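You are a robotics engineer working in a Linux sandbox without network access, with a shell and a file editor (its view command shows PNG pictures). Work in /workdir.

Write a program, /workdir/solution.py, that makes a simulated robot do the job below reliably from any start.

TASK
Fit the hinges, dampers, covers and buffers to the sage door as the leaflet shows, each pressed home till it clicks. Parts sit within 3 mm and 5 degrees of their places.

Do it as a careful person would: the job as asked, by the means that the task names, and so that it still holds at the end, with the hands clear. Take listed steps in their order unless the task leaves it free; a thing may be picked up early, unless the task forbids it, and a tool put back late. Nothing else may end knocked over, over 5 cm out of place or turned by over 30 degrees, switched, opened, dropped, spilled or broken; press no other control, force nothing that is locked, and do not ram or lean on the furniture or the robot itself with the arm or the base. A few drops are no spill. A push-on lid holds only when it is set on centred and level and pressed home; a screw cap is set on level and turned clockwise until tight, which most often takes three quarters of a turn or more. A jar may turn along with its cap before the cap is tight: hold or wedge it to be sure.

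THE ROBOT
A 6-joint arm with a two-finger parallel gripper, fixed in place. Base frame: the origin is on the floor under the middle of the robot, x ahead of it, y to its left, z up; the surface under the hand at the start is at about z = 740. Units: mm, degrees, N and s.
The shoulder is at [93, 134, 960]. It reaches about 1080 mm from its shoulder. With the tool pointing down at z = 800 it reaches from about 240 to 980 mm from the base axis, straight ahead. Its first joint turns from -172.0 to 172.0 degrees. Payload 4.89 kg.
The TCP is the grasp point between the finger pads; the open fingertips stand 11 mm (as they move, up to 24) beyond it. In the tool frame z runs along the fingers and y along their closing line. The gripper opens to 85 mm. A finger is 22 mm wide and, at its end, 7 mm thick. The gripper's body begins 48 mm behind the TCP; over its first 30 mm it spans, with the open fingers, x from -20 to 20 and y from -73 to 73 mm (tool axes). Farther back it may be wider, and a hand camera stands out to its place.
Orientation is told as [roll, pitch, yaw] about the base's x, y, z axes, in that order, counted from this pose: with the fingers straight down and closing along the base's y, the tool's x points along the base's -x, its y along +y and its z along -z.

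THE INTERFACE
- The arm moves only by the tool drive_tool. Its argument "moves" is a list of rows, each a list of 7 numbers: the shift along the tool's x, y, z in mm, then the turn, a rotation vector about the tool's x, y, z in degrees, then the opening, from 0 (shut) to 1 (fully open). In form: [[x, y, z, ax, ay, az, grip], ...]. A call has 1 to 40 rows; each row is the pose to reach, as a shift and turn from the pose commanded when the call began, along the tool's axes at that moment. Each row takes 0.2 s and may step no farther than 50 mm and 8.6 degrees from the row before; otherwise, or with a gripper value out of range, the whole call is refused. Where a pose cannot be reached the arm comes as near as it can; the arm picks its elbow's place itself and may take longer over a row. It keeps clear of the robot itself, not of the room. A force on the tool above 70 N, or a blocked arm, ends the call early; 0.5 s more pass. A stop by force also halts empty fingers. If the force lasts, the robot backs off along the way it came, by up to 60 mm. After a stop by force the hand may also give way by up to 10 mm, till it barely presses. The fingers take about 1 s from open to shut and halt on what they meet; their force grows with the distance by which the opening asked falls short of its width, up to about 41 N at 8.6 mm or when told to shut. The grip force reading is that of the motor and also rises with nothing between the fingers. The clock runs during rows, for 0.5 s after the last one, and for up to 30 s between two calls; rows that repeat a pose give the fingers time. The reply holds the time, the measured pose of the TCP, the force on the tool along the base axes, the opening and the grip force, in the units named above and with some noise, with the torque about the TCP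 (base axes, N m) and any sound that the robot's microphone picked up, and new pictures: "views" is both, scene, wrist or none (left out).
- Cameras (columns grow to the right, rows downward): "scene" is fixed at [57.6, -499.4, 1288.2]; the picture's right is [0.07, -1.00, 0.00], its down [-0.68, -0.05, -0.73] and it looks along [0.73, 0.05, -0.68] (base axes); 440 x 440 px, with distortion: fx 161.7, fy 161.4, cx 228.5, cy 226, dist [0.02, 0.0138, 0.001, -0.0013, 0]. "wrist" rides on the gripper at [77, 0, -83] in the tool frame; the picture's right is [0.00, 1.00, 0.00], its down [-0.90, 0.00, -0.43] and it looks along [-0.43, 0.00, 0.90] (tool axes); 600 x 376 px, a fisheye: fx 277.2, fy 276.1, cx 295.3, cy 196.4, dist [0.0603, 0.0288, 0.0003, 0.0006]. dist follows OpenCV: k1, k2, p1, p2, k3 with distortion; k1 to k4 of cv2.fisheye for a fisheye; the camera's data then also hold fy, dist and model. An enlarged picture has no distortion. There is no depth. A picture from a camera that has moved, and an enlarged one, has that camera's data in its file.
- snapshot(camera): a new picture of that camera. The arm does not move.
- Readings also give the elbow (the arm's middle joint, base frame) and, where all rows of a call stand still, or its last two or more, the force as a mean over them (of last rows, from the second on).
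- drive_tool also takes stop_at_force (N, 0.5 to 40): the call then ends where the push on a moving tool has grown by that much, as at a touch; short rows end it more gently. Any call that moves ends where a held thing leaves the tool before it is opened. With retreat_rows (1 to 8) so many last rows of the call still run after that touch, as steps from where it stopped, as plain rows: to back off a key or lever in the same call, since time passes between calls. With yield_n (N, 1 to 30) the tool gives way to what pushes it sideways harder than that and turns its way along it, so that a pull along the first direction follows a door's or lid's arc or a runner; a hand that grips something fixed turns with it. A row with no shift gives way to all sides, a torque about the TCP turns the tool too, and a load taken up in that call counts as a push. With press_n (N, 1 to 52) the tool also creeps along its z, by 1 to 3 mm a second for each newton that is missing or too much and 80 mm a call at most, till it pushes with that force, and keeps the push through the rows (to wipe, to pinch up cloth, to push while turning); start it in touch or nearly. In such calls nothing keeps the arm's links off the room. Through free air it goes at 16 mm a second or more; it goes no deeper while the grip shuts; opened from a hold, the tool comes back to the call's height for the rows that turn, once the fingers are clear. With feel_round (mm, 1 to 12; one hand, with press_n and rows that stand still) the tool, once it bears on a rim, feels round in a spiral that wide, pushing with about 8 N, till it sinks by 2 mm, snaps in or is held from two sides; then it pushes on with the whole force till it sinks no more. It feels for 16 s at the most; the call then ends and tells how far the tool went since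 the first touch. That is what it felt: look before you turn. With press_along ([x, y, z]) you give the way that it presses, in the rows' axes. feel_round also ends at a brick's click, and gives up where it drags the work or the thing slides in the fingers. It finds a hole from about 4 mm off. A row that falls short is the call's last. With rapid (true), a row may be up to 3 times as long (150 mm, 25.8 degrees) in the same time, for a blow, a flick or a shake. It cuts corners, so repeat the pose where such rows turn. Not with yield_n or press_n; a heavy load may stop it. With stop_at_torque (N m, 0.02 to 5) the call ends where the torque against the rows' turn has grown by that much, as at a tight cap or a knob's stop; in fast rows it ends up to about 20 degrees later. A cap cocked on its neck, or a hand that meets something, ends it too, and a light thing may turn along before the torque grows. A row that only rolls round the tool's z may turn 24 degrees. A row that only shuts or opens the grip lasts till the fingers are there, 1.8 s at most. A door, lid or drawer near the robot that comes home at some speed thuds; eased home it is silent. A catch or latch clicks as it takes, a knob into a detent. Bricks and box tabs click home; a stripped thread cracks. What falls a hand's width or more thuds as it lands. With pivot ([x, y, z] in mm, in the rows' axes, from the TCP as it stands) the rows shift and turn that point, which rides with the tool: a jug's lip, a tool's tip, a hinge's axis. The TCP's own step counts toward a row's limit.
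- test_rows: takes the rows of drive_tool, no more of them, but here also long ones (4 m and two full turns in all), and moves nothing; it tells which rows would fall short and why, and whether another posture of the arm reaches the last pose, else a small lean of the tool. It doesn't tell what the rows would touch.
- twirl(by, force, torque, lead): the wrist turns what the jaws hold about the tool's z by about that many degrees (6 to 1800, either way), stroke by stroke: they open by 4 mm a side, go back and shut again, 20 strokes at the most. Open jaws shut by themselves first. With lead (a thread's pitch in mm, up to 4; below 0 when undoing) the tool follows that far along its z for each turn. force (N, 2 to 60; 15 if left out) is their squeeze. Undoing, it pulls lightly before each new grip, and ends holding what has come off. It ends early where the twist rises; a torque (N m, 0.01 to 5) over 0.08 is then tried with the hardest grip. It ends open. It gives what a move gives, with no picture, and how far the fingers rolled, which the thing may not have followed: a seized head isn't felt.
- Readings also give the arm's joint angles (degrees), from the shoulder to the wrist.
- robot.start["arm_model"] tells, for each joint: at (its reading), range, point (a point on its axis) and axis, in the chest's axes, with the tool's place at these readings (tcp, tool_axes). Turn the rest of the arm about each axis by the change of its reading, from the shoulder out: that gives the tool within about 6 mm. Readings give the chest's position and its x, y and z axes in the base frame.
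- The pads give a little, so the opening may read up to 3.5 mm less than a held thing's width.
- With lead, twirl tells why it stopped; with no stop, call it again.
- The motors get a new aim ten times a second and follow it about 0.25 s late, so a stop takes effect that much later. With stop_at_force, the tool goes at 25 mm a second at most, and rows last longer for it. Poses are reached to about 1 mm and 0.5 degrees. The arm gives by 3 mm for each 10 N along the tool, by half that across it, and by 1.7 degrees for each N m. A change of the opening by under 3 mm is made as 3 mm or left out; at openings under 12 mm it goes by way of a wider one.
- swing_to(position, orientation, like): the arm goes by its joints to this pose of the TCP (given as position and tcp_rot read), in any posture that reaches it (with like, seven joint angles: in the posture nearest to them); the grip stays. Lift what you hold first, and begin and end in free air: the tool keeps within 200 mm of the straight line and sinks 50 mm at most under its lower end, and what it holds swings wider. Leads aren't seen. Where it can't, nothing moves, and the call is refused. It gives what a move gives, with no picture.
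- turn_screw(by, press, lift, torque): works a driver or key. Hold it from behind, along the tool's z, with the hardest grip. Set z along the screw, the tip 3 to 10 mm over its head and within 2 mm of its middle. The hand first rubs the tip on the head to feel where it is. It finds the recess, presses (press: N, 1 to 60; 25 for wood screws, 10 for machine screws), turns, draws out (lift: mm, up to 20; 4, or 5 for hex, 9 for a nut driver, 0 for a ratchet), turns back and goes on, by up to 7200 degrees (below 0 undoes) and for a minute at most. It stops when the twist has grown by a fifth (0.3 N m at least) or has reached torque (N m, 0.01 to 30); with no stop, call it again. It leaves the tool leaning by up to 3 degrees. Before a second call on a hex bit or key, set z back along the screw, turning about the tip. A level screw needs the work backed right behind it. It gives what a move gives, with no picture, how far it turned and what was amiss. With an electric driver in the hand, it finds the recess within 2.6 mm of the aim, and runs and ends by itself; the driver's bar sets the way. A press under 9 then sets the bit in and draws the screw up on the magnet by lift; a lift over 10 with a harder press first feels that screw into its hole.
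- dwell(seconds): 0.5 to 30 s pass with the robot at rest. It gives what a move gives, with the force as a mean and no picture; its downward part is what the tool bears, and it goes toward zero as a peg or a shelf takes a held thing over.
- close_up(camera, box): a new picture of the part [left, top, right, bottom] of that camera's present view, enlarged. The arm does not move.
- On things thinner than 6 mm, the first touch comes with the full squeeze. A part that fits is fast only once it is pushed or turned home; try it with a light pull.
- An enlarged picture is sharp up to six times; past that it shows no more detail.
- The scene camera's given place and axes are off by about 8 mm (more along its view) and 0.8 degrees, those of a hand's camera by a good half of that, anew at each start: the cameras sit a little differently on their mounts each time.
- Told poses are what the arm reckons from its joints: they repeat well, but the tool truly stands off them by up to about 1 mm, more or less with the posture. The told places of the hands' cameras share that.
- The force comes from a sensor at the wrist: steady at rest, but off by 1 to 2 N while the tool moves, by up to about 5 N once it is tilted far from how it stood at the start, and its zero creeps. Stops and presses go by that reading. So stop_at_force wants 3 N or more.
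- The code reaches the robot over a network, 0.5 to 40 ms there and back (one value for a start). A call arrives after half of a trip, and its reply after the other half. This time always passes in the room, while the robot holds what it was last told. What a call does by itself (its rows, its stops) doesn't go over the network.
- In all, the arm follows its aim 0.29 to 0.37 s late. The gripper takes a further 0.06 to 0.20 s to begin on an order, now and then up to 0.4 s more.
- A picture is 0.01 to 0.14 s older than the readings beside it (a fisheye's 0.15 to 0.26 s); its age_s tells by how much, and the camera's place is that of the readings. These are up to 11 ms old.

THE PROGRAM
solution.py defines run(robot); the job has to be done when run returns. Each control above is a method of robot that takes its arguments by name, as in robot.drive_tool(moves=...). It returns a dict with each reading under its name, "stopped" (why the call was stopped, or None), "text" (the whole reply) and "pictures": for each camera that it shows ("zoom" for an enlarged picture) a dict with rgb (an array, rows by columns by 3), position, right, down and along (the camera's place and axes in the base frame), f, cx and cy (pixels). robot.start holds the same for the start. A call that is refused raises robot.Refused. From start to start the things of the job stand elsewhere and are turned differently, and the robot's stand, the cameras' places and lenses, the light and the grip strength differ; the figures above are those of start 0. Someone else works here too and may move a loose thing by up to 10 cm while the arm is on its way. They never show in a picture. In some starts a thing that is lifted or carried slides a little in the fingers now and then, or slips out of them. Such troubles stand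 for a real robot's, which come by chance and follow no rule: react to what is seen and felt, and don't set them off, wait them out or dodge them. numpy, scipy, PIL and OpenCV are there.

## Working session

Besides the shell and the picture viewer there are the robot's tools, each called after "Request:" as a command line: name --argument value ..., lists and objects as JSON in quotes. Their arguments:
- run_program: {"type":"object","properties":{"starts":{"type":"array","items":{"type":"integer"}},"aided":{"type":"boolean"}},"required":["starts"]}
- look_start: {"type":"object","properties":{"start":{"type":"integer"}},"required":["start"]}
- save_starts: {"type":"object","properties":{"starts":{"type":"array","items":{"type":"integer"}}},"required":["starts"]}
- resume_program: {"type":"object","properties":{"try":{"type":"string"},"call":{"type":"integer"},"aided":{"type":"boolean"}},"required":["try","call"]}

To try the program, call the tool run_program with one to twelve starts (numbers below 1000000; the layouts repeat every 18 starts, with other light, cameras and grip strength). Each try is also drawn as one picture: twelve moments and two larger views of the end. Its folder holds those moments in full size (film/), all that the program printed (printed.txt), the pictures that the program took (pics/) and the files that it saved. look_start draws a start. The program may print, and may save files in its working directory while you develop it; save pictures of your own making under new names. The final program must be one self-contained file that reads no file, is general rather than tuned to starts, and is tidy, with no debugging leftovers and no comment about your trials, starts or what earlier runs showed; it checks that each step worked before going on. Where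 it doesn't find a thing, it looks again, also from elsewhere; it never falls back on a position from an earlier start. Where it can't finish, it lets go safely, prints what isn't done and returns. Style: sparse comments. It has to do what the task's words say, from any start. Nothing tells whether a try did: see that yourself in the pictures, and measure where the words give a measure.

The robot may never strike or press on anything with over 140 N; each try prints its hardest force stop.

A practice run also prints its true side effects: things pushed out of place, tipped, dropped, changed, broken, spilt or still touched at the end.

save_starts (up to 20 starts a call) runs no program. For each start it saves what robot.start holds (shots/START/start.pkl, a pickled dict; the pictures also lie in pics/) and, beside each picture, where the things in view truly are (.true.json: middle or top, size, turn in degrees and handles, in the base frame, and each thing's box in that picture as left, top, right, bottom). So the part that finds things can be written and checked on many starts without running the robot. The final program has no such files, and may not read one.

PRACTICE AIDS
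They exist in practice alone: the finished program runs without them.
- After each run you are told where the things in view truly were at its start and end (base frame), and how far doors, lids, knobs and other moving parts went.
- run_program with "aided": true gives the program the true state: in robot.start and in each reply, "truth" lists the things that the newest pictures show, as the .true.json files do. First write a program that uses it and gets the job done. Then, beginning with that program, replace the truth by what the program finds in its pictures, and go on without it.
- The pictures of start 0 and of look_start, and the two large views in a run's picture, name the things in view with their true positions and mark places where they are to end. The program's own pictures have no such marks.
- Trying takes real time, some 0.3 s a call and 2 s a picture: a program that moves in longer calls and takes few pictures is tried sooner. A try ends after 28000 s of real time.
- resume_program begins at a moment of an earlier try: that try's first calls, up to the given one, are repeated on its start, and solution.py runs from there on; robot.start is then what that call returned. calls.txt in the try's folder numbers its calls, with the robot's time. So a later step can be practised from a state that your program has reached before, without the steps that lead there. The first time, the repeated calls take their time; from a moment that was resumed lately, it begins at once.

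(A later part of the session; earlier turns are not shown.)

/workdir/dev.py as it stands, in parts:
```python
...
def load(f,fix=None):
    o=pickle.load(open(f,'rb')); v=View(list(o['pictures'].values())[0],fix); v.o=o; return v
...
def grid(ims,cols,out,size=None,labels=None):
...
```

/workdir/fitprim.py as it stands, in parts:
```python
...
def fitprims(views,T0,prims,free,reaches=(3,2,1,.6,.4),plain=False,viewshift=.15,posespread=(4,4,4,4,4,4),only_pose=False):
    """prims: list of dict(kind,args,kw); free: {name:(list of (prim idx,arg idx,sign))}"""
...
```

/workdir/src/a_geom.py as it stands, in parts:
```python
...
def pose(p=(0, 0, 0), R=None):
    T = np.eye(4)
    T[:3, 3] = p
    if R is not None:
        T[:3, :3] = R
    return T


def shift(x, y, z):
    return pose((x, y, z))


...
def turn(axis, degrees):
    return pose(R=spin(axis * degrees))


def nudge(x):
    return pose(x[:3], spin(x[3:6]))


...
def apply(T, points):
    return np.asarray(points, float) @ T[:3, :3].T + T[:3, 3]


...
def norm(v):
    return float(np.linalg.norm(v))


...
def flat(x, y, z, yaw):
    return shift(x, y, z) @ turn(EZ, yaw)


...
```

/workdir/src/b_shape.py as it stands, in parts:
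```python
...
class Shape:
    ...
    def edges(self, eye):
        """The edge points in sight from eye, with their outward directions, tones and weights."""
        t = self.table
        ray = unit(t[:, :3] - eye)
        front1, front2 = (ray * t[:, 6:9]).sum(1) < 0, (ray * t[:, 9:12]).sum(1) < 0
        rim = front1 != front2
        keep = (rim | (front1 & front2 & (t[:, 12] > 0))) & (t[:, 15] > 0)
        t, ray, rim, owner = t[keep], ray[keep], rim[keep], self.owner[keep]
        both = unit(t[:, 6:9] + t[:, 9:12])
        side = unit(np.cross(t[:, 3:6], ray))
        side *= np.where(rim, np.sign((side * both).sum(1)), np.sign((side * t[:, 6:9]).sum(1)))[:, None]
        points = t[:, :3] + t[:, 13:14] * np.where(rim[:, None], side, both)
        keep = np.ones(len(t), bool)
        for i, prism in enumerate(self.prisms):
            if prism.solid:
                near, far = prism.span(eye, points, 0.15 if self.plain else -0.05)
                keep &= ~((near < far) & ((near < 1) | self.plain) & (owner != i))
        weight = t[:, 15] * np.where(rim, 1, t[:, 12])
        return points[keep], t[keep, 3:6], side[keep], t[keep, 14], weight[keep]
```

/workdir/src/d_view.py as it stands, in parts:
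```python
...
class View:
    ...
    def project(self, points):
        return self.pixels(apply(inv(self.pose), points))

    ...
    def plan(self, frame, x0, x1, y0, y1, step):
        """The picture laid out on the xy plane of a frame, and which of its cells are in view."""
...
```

View /workdir/view/a.png

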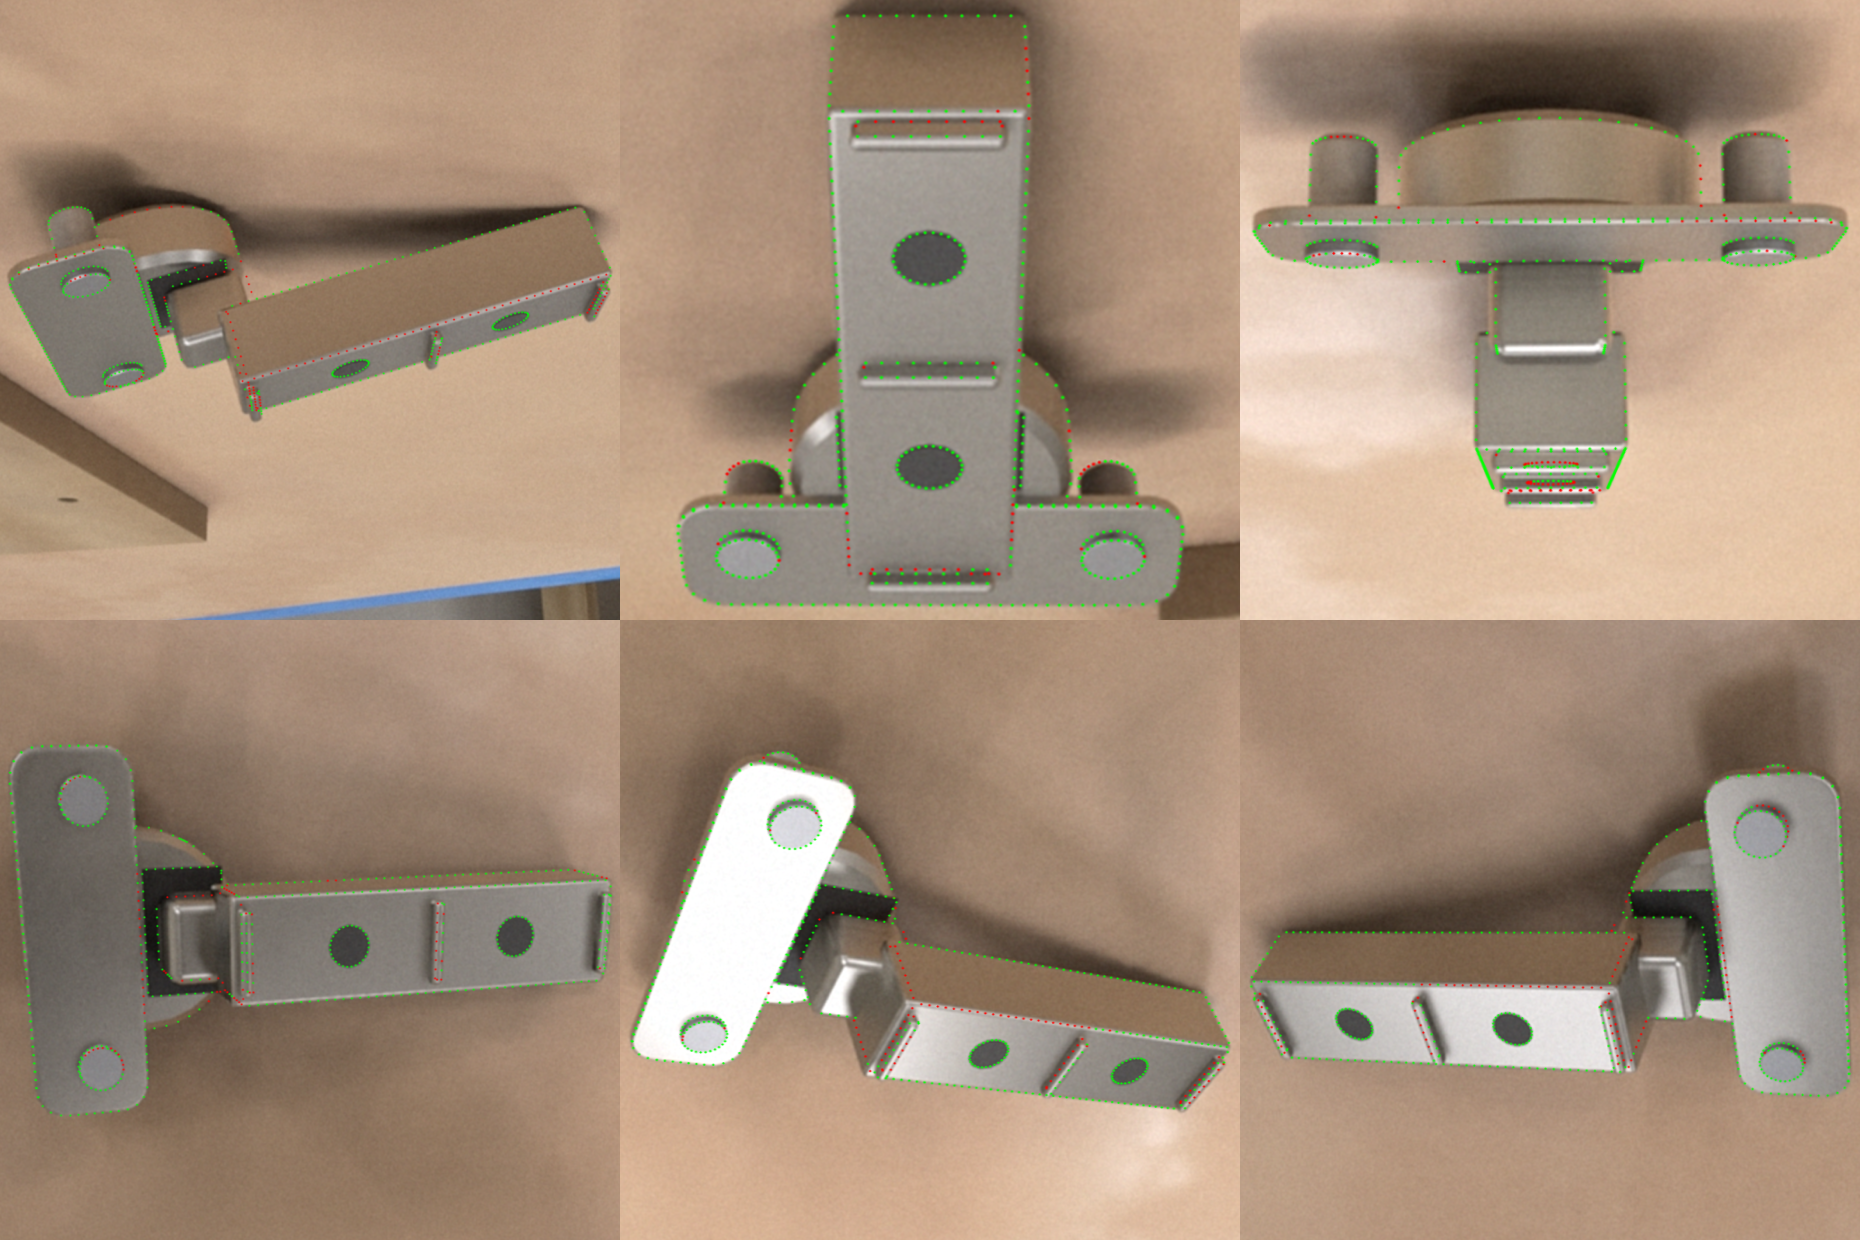

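```bash
cd /workdir; export OMP_NUM_THREADS=1 OPENBLAS_NUM_THREADS=1; cat > t2.py <<'E'
from fitprim import *
fix=np.load('fix4.npy')
V=[load(f'runs/007_start4/h{j}.pkl',fix) for j in range(5)]+[load(f'runs/005_start4/h{j}.pkl',fix) for j in range(5)]
T=nudge([539.29,481.7,756.21,-15.99,-8.21,53.96])
prims=[('plate',(-31,31,'fy0','fy1',0,2,5),dict(r=.3)),
('cyl',(22.5,-9.5,'hr',2,'hz'),dict(r=.2,crease=.5)),('cyl',(-22.5,-9.5,'hr',2,'hz'),dict(r=.2,crease=.5)),
('cyl',(22.5,-9.5,'dr','dz',0),dict(r=.8)),('cyl',(-22.5,-9.5,'dr','dz',0),dict(r=.8)),
('cyl',(0,0,'cr','cz0',0),dict(r=1.5,sides=48)),
('box',('-aw','aw','ay0','ay1','az0','az1'),dict(r=.6)),
('box',('-kw','kw','ky0',15,0,'kz'),dict(r=1.2)),
('box',('-mw','mw',-1,'my',0,.29),dict(tone=-1)),
('cyl',(0,'d1','dotr','dz1','dz1+.1'),dict(tone=-1,weight=2)),('cyl',(0,'d2','dotr','dz1','dz1+.1'),dict(tone=-1,weight=2)),
]+[('box',('-rw','rw',f'{r}-.75',f'{r}+.75',21,'rz'),dict(r=.6,weight=.5)) for r in ('r1','r2','r3')]
free=dict(fy0=-21,fy1=-1,hr=3.8,hz=3.2,dr=3.6,dz=-10,cr=17.2,cz0=-11.5,aw=9,ay0=11,ay1=78,az0=8,az1=22,kw=6.5,ky0=3,kz=14,mw=11,my=14,d1=30,d2=60,dz1=22.1,dotr=3.4,rw=7.5,rz=24.5,r1=13,r2=45.7,r3=76.7)
T,ims,vals=fitprims(V,T,prims,free,(.6,.6,.8,.6,.4,.4))
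grid([ims[k] for k in (0,1,2,3,7,9)],3,'view/a.png',560)
E
cat > t3.py <<'E'
from fitprim import *
fix=np.load('fix4.npy'); out=[]
def L(k,js): return [load(f'runs/007_start4/{k}{j}.pkl',fix) for j in js]
prims=[('box',('-w','w','-l','l',0,'h'),dict(r='r',tone=-1)),('box',('-w','-wi','-l','l','-leg',0),dict(r=.6,tone=-1)),('box',('wi','w','-l','l','-leg',0),dict(r=.6,tone=-1)),('cyl',(0,'pz','pr','l-1','pl'),dict(r=.4,at="turn(EX,90)"))]
T,ims,_=fitprims(L('d',(0,1,3,4))+[load(f'runs/005_start4/d{j}.pkl',fix) for j in (3,4)],flat(427,4,748,111)@shift(0,4,0),prims,dict(w=12,l=15,h=14,r=1,wi=9.5,leg=7,pz=7,pr=3.5,pl=23),(3,2,1.5,1,.6,.6,.4),plain=True); out+=ims[:4]
prims=[('box',('-w','w','-l','l',0,'h'),dict(r='r',tone=-1)),('box',('-w','-wi','-l','l',-8,0),dict(r=.6,tone=-1)),('box',('wi','w','-l','l',-8,0),dict(r=.6,tone=-1))]
T,ims,_=fitprims(L('ac',range(5)),flat(506,76,749,3),prims,dict(w=12,l=14,h=3,r=1,wi=9.5),(3,2,1.5,1,.6,.6,.4),plain=True); out+=ims[:4]
prims=[('box',('-w','w','-l','l',0,'h'),dict(r='r',tone=-1)),('box',('-w2','w2','-l2','l2',-4,0),dict(r=.6,tone=-1))]
T,ims,_=fitprims(L('cc',range(5)),flat(681,-190,745,-73),prims,dict(w=34,l=11.5,h=4,r=1.2,w2=34,l2=11.5),(3,2,1.5,1,.6,.6,.4),plain=True); out+=ims[:4]
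prims=[('cyl',(0,0,'R',0,'h'),dict(r='r',tone=0)),('cyl',(0,0,'R',0,4),dict(r=0.1,tone=0)),('cyl',(0,0,'s','-l',0),dict(r=.8,tone=0))]
T,ims,_=fitprims(L('bu',range(5)),flat(493,356,747,-90)@turn(EY,-90)@turn(EY,180)@shift(0,0,-1.5),prims,dict(R=6.1,h=9,r=2,s=2.4,l=7),(3,2,1.5,1,.6,.6,.4),plain=True,posespread=(4,4,4,20,20,.01)); out+=ims[:4]
grid(out,4,'view/b.png',420)
E
python3 t2.py > t2.out & python3 t3.py | sed 's/np.float64//g'; wait; sed 's/np.float64//g' t2.out
```

```text
inl 0.8372856318646029 {'w': (11.7), 'l': (14.89), 'h': (13.23), 'r': (1.08), 'wi': (9.68), 'leg': (7.7), 'pz': (7.76), 'pr': (3.08), 'pl': (22.98)}
[422.66   2.62 748.42  -0.09   0.16 110.82]
vs 0.2671790134495476
inl 0.922548633373073 {'w': (11.7), 'l': (13.9), 'h': (3.59), 'r': (1.83), 'wi': (9.59)}
[505.7   75.35 748.45   0.11  -0.05   2.85]
vs 0.06825518072611143
inl 0.8729674830087496 {'w': (33.63), 'l': (10.91), 'h': (3.34), 'r': (0.24), 'w2': (33.73), 'l2': (11.31)}
[ 680.6  -189.77  744.42   -0.03    0.1   -72.93]
vs 0.11617205811492587
inl 0.213464918686077 {'R': (6.0), 'h': (8.96), 'r': (2.64), 's': (2.26), 'l': (6.96)}
[492.32 358.01 746.63  87.45  60.94 -82.  ]
vs 0.014177112752048181
inl 0.8443203420233238 {'fy0': (-20.85), 'fy1': (-1.04), 'hr': (3.88), 'hz': (3.49), 'dr': (3.58), 'dz': (-9.81), 'cr': (17.16), 'cz0': (-11.17), 'aw': (8.86), 'ay0': (10.61), 'ay1': (78.01), 'az0': (7.95), 'az1': (21.93), 'kw': (6.32), 'ky0': (2.2), 'kz': (12.31), 'mw': (10.95), 'my': (13.94), 'd1': (30.06), 'd2': (60.08), 'dz1': (22.06), 'dotr': (3.37), 'rw': (7.6), 'rz': (23.84), 'r1': (12.97), 'r2': (45.54), 'r3': (76.39)}
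[539.33 481.65 756.23 -16.    -8.18  53.96]
vs 0.20878651157183964
```

View /workdir/view/b.png

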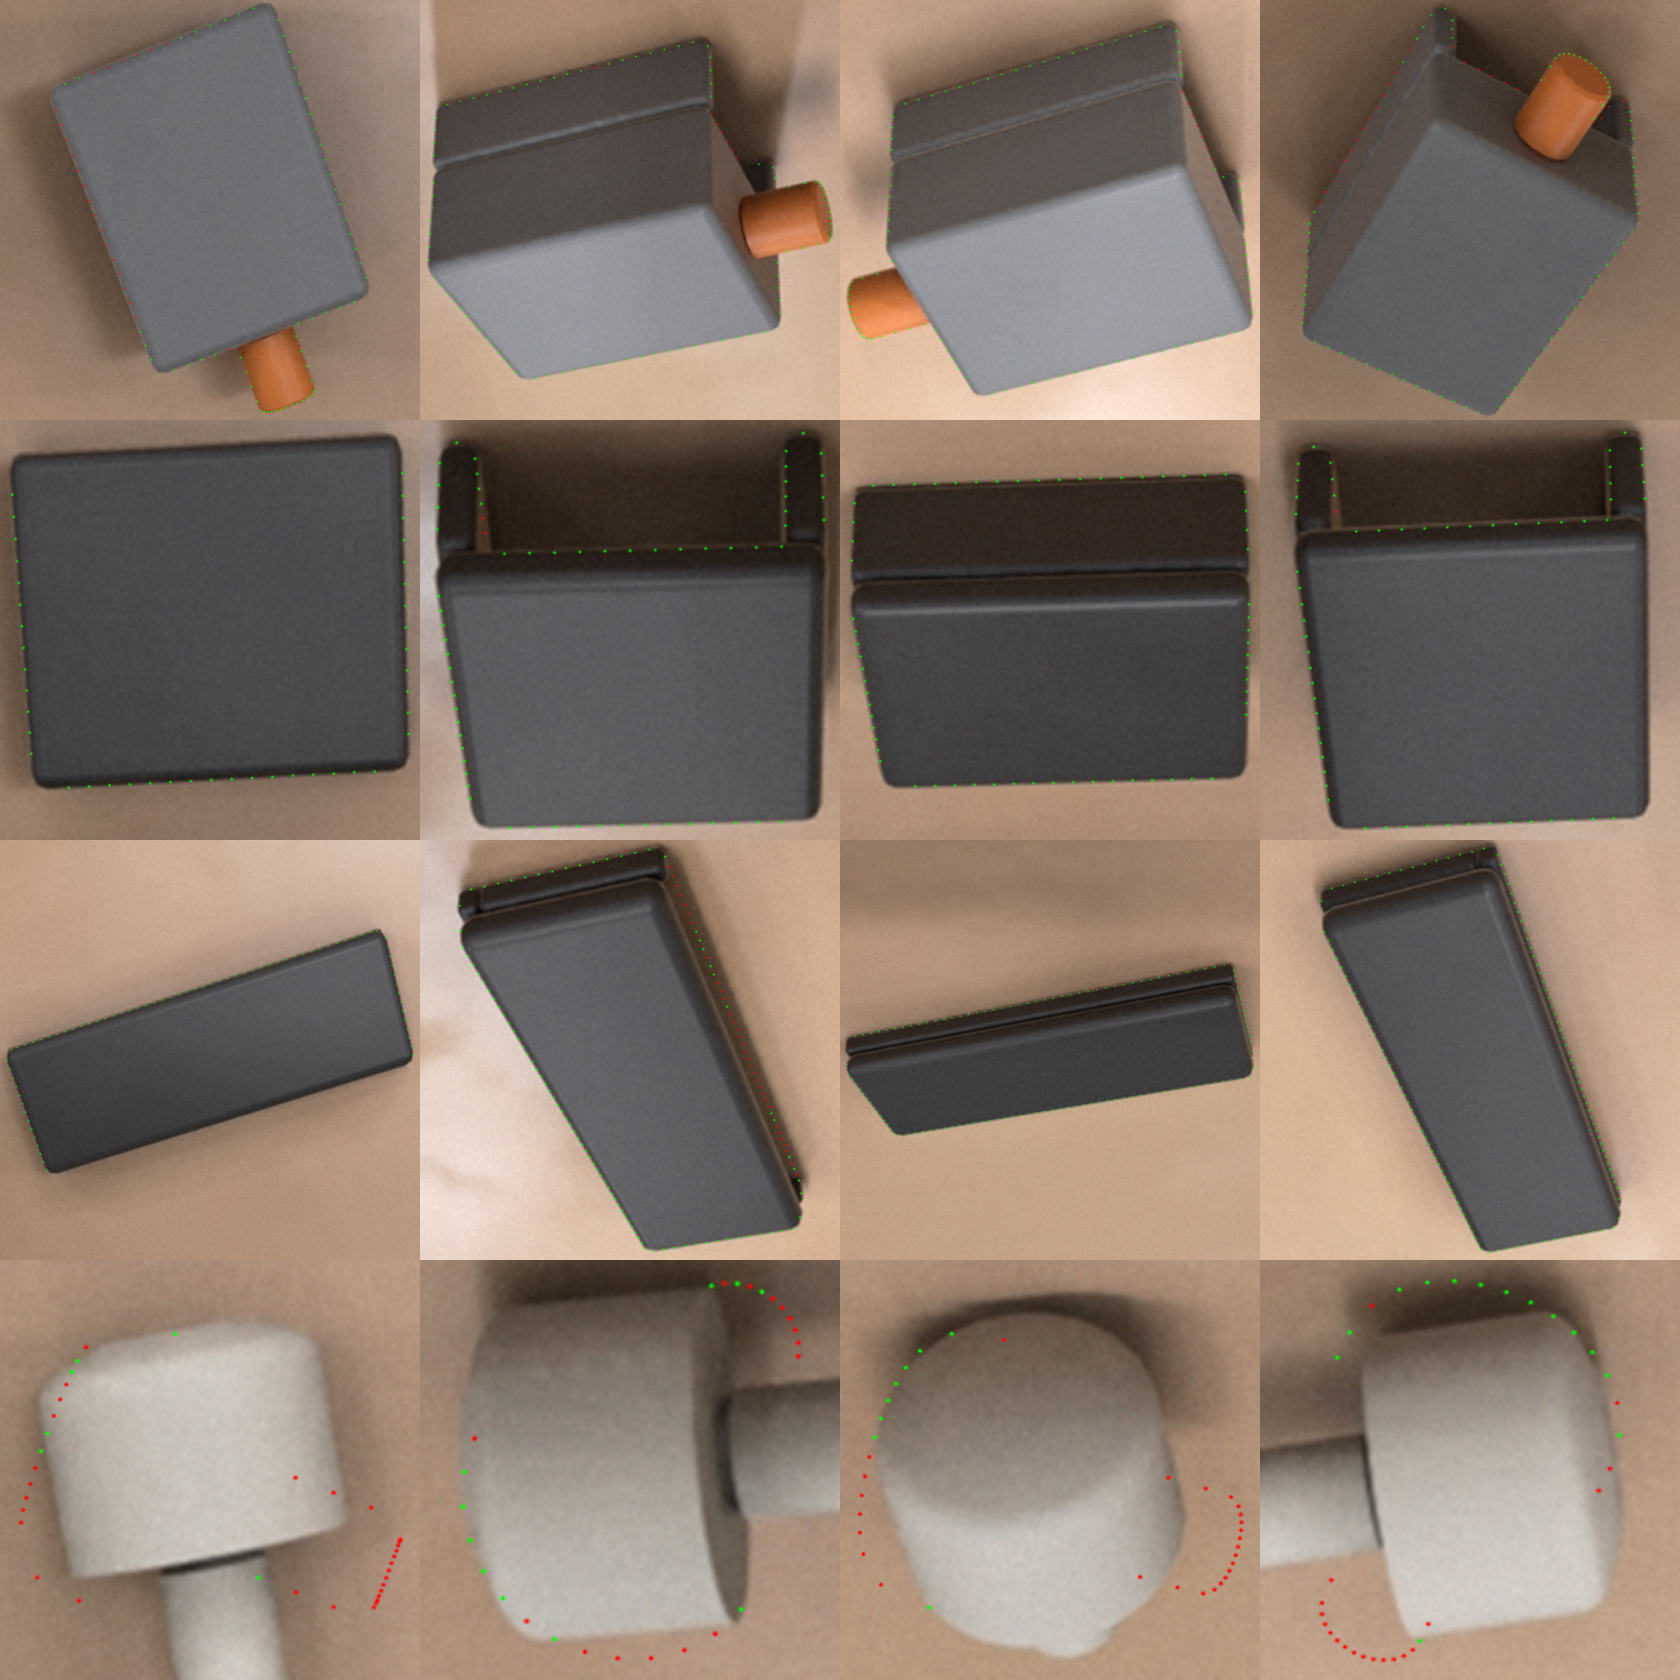

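```bash
cd /workdir; export OMP_NUM_THREADS=1 OPENBLAS_NUM_THREADS=1; sed -i 's/0.15 if self.plain else -0.05/-0.05/' src/b_shape.py; cat > t4.py <<'E'
from dev import *
fix=np.load('fix4.npy'); ims=[]
def gam(im,g=.55): return (255*(im/255.)**g).astype(np.uint8)
C=flat(680.6,-189.77,744.42,-72.93)
for f in ['007_start4/cc1','007_start4/cc2','007_start4/cc3','007_start4/cc4','005_start4/cc4','005_start4/cc1']:
    v=load(f'runs/{f}.pkl',fix); u=v.project(C[:3,3])[0]; print(f,apply(inv(C),v.pose[:3,3]))
    ims.append(gam(cv2.getRectSubPix(v.rgb,(480,480),tuple(map(float,u)))[::-1,::-1,::-1]))
grid(ims,3,'view/a.png',560)
T=nudge([539.33,481.65,756.23,-16.,-8.18,53.96]); ims=[]
def ruler(im,x0,y0,step):
    im=im[...,::-1].copy()
    for x in range(int(np.ceil(x0)),int(x0+im.shape[1]*step)):
        c=int(round((x-x0)/step)); cv2.line(im,(c,0),(c,16 if x%5==0 else 8),(0,0,255),1)
        if x%5==0: cv2.putText(im,str(x),(c+2,28),0,.4,(0,0,255))
    for y in range(int(np.ceil(y0)),int(y0+im.shape[0]*step)):
        c=int(round((y-y0)/step)); cv2.line(im,(0,c),(16 if y%5==0 else 8,c),(0,0,255),1)
        if y%5==0: cv2.putText(im,str(y),(18,c+4),0,.4,(0,0,255))
    return im
v=load('runs/007_start4/h0.pkl',fix)
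F=T@pose((-7.6,0,0),np.c_[EY,EZ,EX]); print(apply(inv(T),v.pose[:3,3]))
ims.append(ruler(v.plan(F,5,82,14,28,.045)[0],5,14,.045))
F=T@pose((7.6,0,0),np.c_[EY,EZ,EX])
ims.append(ruler(v.plan(F,5,82,14,28,.045)[0],5,14,.045))
for f in ('007_start4/h3','005_start4/h0'):
    v=load(f'runs/{f}.pkl',fix); print(apply(inv(T),v.pose[:3,3]))
    ims.append(ruler(v.plan(T@pose((0,0,23.5),np.c_[EY,EX,-EZ]),5,82,-4,11,.045)[0],5,-4,.045))
grid(ims,1,'view/b.png')
E
python3 t4.py
```

```text
007_start4/cc1 [-153.1    46.24  117.94]
007_start4/cc2 [ -45.15 -154.46  118.38]
007_start4/cc3 [133.72 -39.54 142.  ]
007_start4/cc4 [-62.16  93.83 164.73]
005_start4/cc4 [ 83.01 113.34 169.24]
005_start4/cc1 [ -39.62 -133.62  168.36]
[-209.35    1.76   91.28]
[-38.56 -39.28 220.94]
[ -4.66 -25.04 196.38]
```

View /workdir/view/a.png

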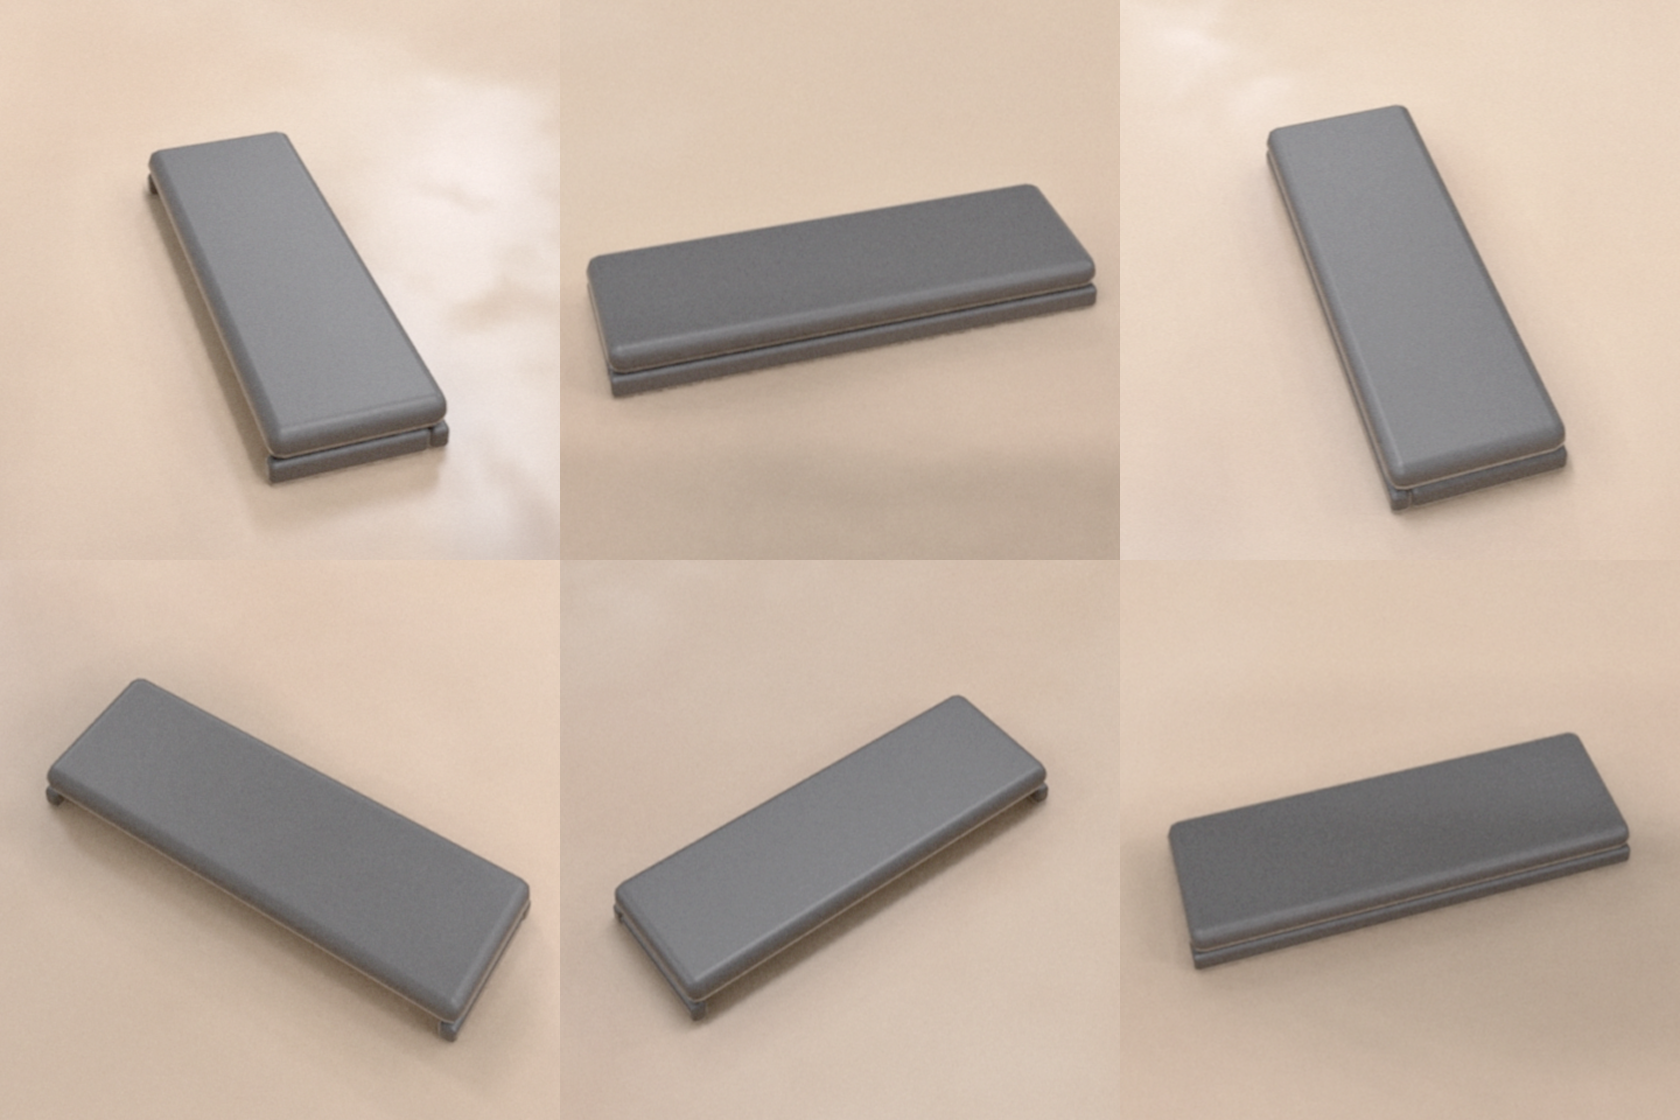

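View /workdir/view/b.png

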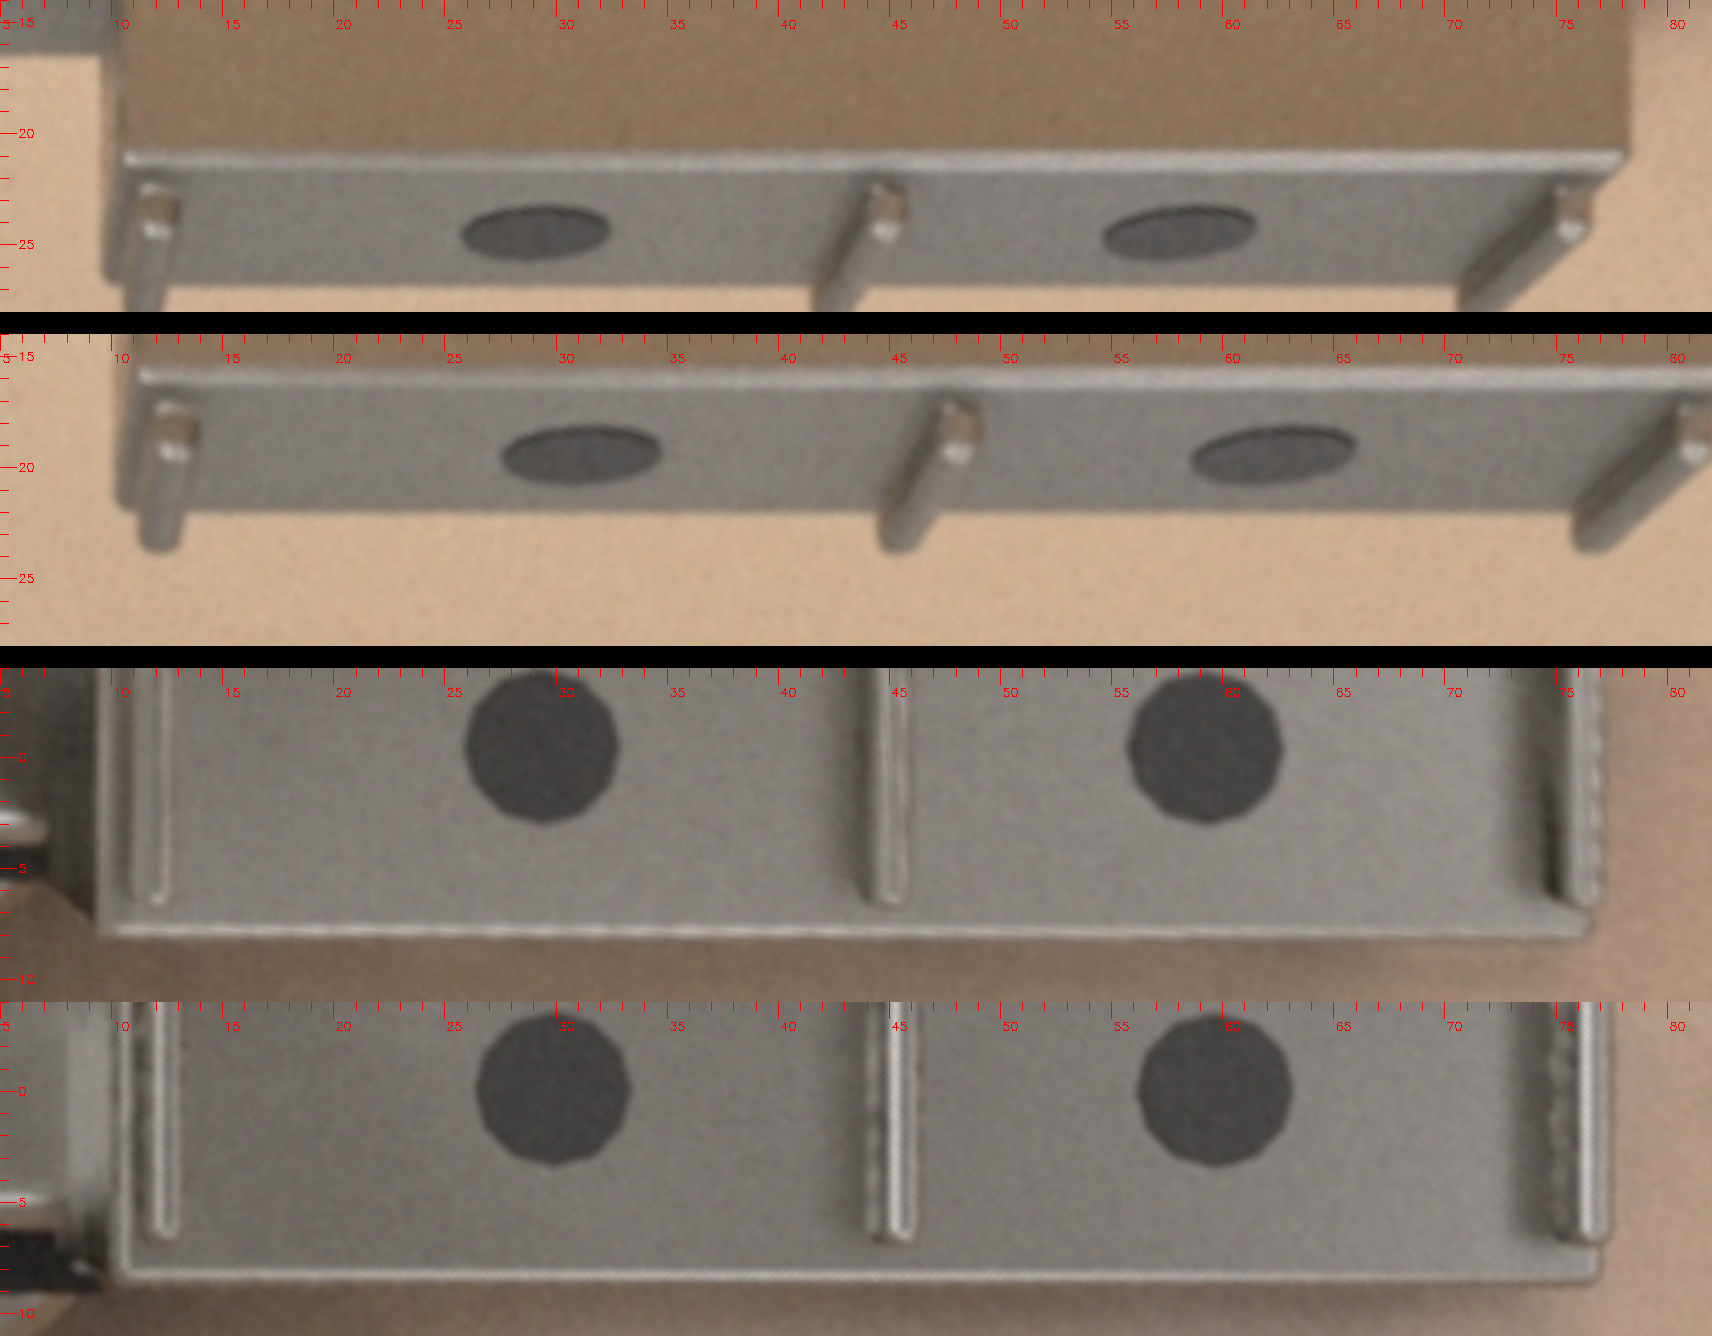

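```bash
cd /workdir; export OMP_NUM_THREADS=1 OPENBLAS_NUM_THREADS=1; cat > t3.py <<'E'
from fitprim import *
fix=np.load('fix4.npy'); out=[]
def L(k,js,r='007'): return [load(f'runs/{r}_start4/{k}{j}.pkl',fix) for j in js]
prims=[('box',('-w','w','-l','l',0,'h'),dict(r='r',tone=-1)),('box',('-w','w','-l','-l+2','-leg',0),dict(r=.7,tone=-1)),('box',('-w','-w+2','-l+2','l','-leg',0),dict(r=.7,tone=-1)),('box',('w-2','w','-l+2','l','-leg',0),dict(r=.7,tone=-1))]
T,ims,_=fitprims(L('cc',range(5))+L('cc',range(5),'005'),flat(680.6,-189.8,744.4,-73),prims,dict(w=33.7,l=11.35,h=4,r=1.5,leg=4),(1,1,.6,.6,.4,.4),plain=True); out+=ims[1:5]
prims=[('cyl',(0,0,'R',2,'h'),dict(r='r')),('cyl',(0,0,'R',0,6),dict(r=0.1)),('cyl',(0,0,'s','-l',0),dict(r=.8))]
T,ims,_=fitprims(L('bu',range(5)),flat(493,356,746.7,-169)@turn(EX,-90)@turn(EX,180)@shift(0,0,-1) @turn(EX,180) if 0 else pose((493,356,746.7),np.c_[EZ,np.cross([-.19,.98,0],EZ),[-.19,.98,0]])@shift(0,0,-1),prims,dict(R=6.,h=9,r=2,s=2.4,l=7),(3,2,1.5,1,.6,.6,.4),plain=True,posespread=(4,4,4,20,20,.01)); out+=ims[:4]
print(T[:3,2])
grid(out,4,'view/b.png',350)
# jig and rest
D=flat(684.6,150,786.7,-90)
prims=[('box',(-180,180,-110,110,-19,0),dict(r=.5)),('box',('-bx','bx','by0','by1',-46,'bz'),dict(r=.5,crease=1)),('box',('-nx','nx','ny',-111,'bz','rz'),dict(r=.5,crease=1)),('box',(181,'sx','-sy','sy','bz','rz'),dict(r=.5,crease=1)),('box',('-sx',-181,'-sy','sy','bz','rz'),dict(r=.5,crease=1)),
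('box',(103,117,'py0','py1','bz','pz'),dict(r=.5,crease=1)),('box',(-117,-103,'py0','py1','bz','pz'),dict(r=.5,crease=1)),('box',('-px','px','-ppy','ppy',-.1,0),dict())]
V=L('door',range(4))+L('bore',(1,2,3,7))
T,ims,_=fitprims(V,D,prims,dict(bx=205,by0=-135,by1=175,bz=-38,nx=105,ny=-126,rz=-10,sx=196,sy=60,py0=125,py1=160,pz=7,px=125,ppy=52),(3,3,6,6,5,4,3,2,2,1),posespread=[.01]*6); out=ims[:4]
prims=[('box',(-95,95,-70,70,0,'h'),dict(r=.5,crease=1)),('box',('-x','x','y0','y1','h',32),dict(r=.5,crease=1))]
T,ims,_=fitprims(L('rest',(1,2)),flat(706,540,740.6,-109),prims,dict(h=12,x=85,y0=50,y1=65),(3,3,6,6,5,4,3,2,2,1),posespread=[1,1,.1,.1,.1,1]); out+=ims
grid(out,3,'view/a.png',560)
v=load('runs/007_start4/fs100.pkl'); tool=pose((681,-190,930),np.diag([-1.,1,-1]))
im=cv2.resize(v.rgb[...,::-1],None,fx=2,fy=2)
def P(p): return v.project(apply(tool,p))[0]*2
off=np.array([298,666])*880/720/1*1-0
tips=[P([0,46,11]),P([0,-46,11])]; print(tips, v.size)
for c,r in [((0,46,11),3),((0,-46,11),3),((85,0,-95),32),((-50,0,-125),28),((0,0,-100),40),((0,0,-170),42),((0,62,-40),18),((0,-62,-40),18)]:
    d=np.linalg.norm(apply(tool,c)-v.pose[:3,3]); cv2.circle(im,tuple(P(c).astype(int)),int(r*v.f[0]*2/apply(inv(v.pose)@tool,c)[2]),(0,0,255),1)
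cv2.imwrite('view/c.png',im)
E
python3 t3.py | sed 's/np.float64//g'
```

```text
inl 0.9661814264728164 {'w': (33.8), 'l': (11.26), 'h': (4.58), 'r': (2.1), 'leg': (3.47)}
[ 680.51 -189.8   743.98   -0.01    0.09  -72.93]
vs 0.22918528128428367
inl 0.25794919112896814 {'R': (6.33), 'h': (9.39), 'r': (3.8), 's': (2.42), 'l': (5.5)}
[491.48 352.67 746.55 -50.94 -72.87 -57.01]
vs 0.013080821393445397
[-0.33  0.94  0.1 ]
inl 0.5338456114773952 {'bx': (207.88), 'by0': (-131.67), 'by1': (171.61), 'bz': (-46.04), 'nx': (99.62), 'ny': (-128.02), 'rz': (-7.41), 'sx': (199.86), 'sy': (59.78), 'py0': (121.88), 'py1': (161.97), 'pz': (6.65), 'px': (125.23), 'ppy': (55.27)}
[684.59 150.06 786.73   0.15  -0.15 -89.84]
vs 0.6685041683789158
inl 0.5931543796893903 {'h': (12.04), 'x': (79.59), 'y0': (50.78), 'y1': (64.63)}
[ 706.02  539.92  740.32    0.12    0.05 -108.98]
vs 0.3656278779810744
[array([271.32, 689.42]), array([465.74, 607.78])] [440 440]
```

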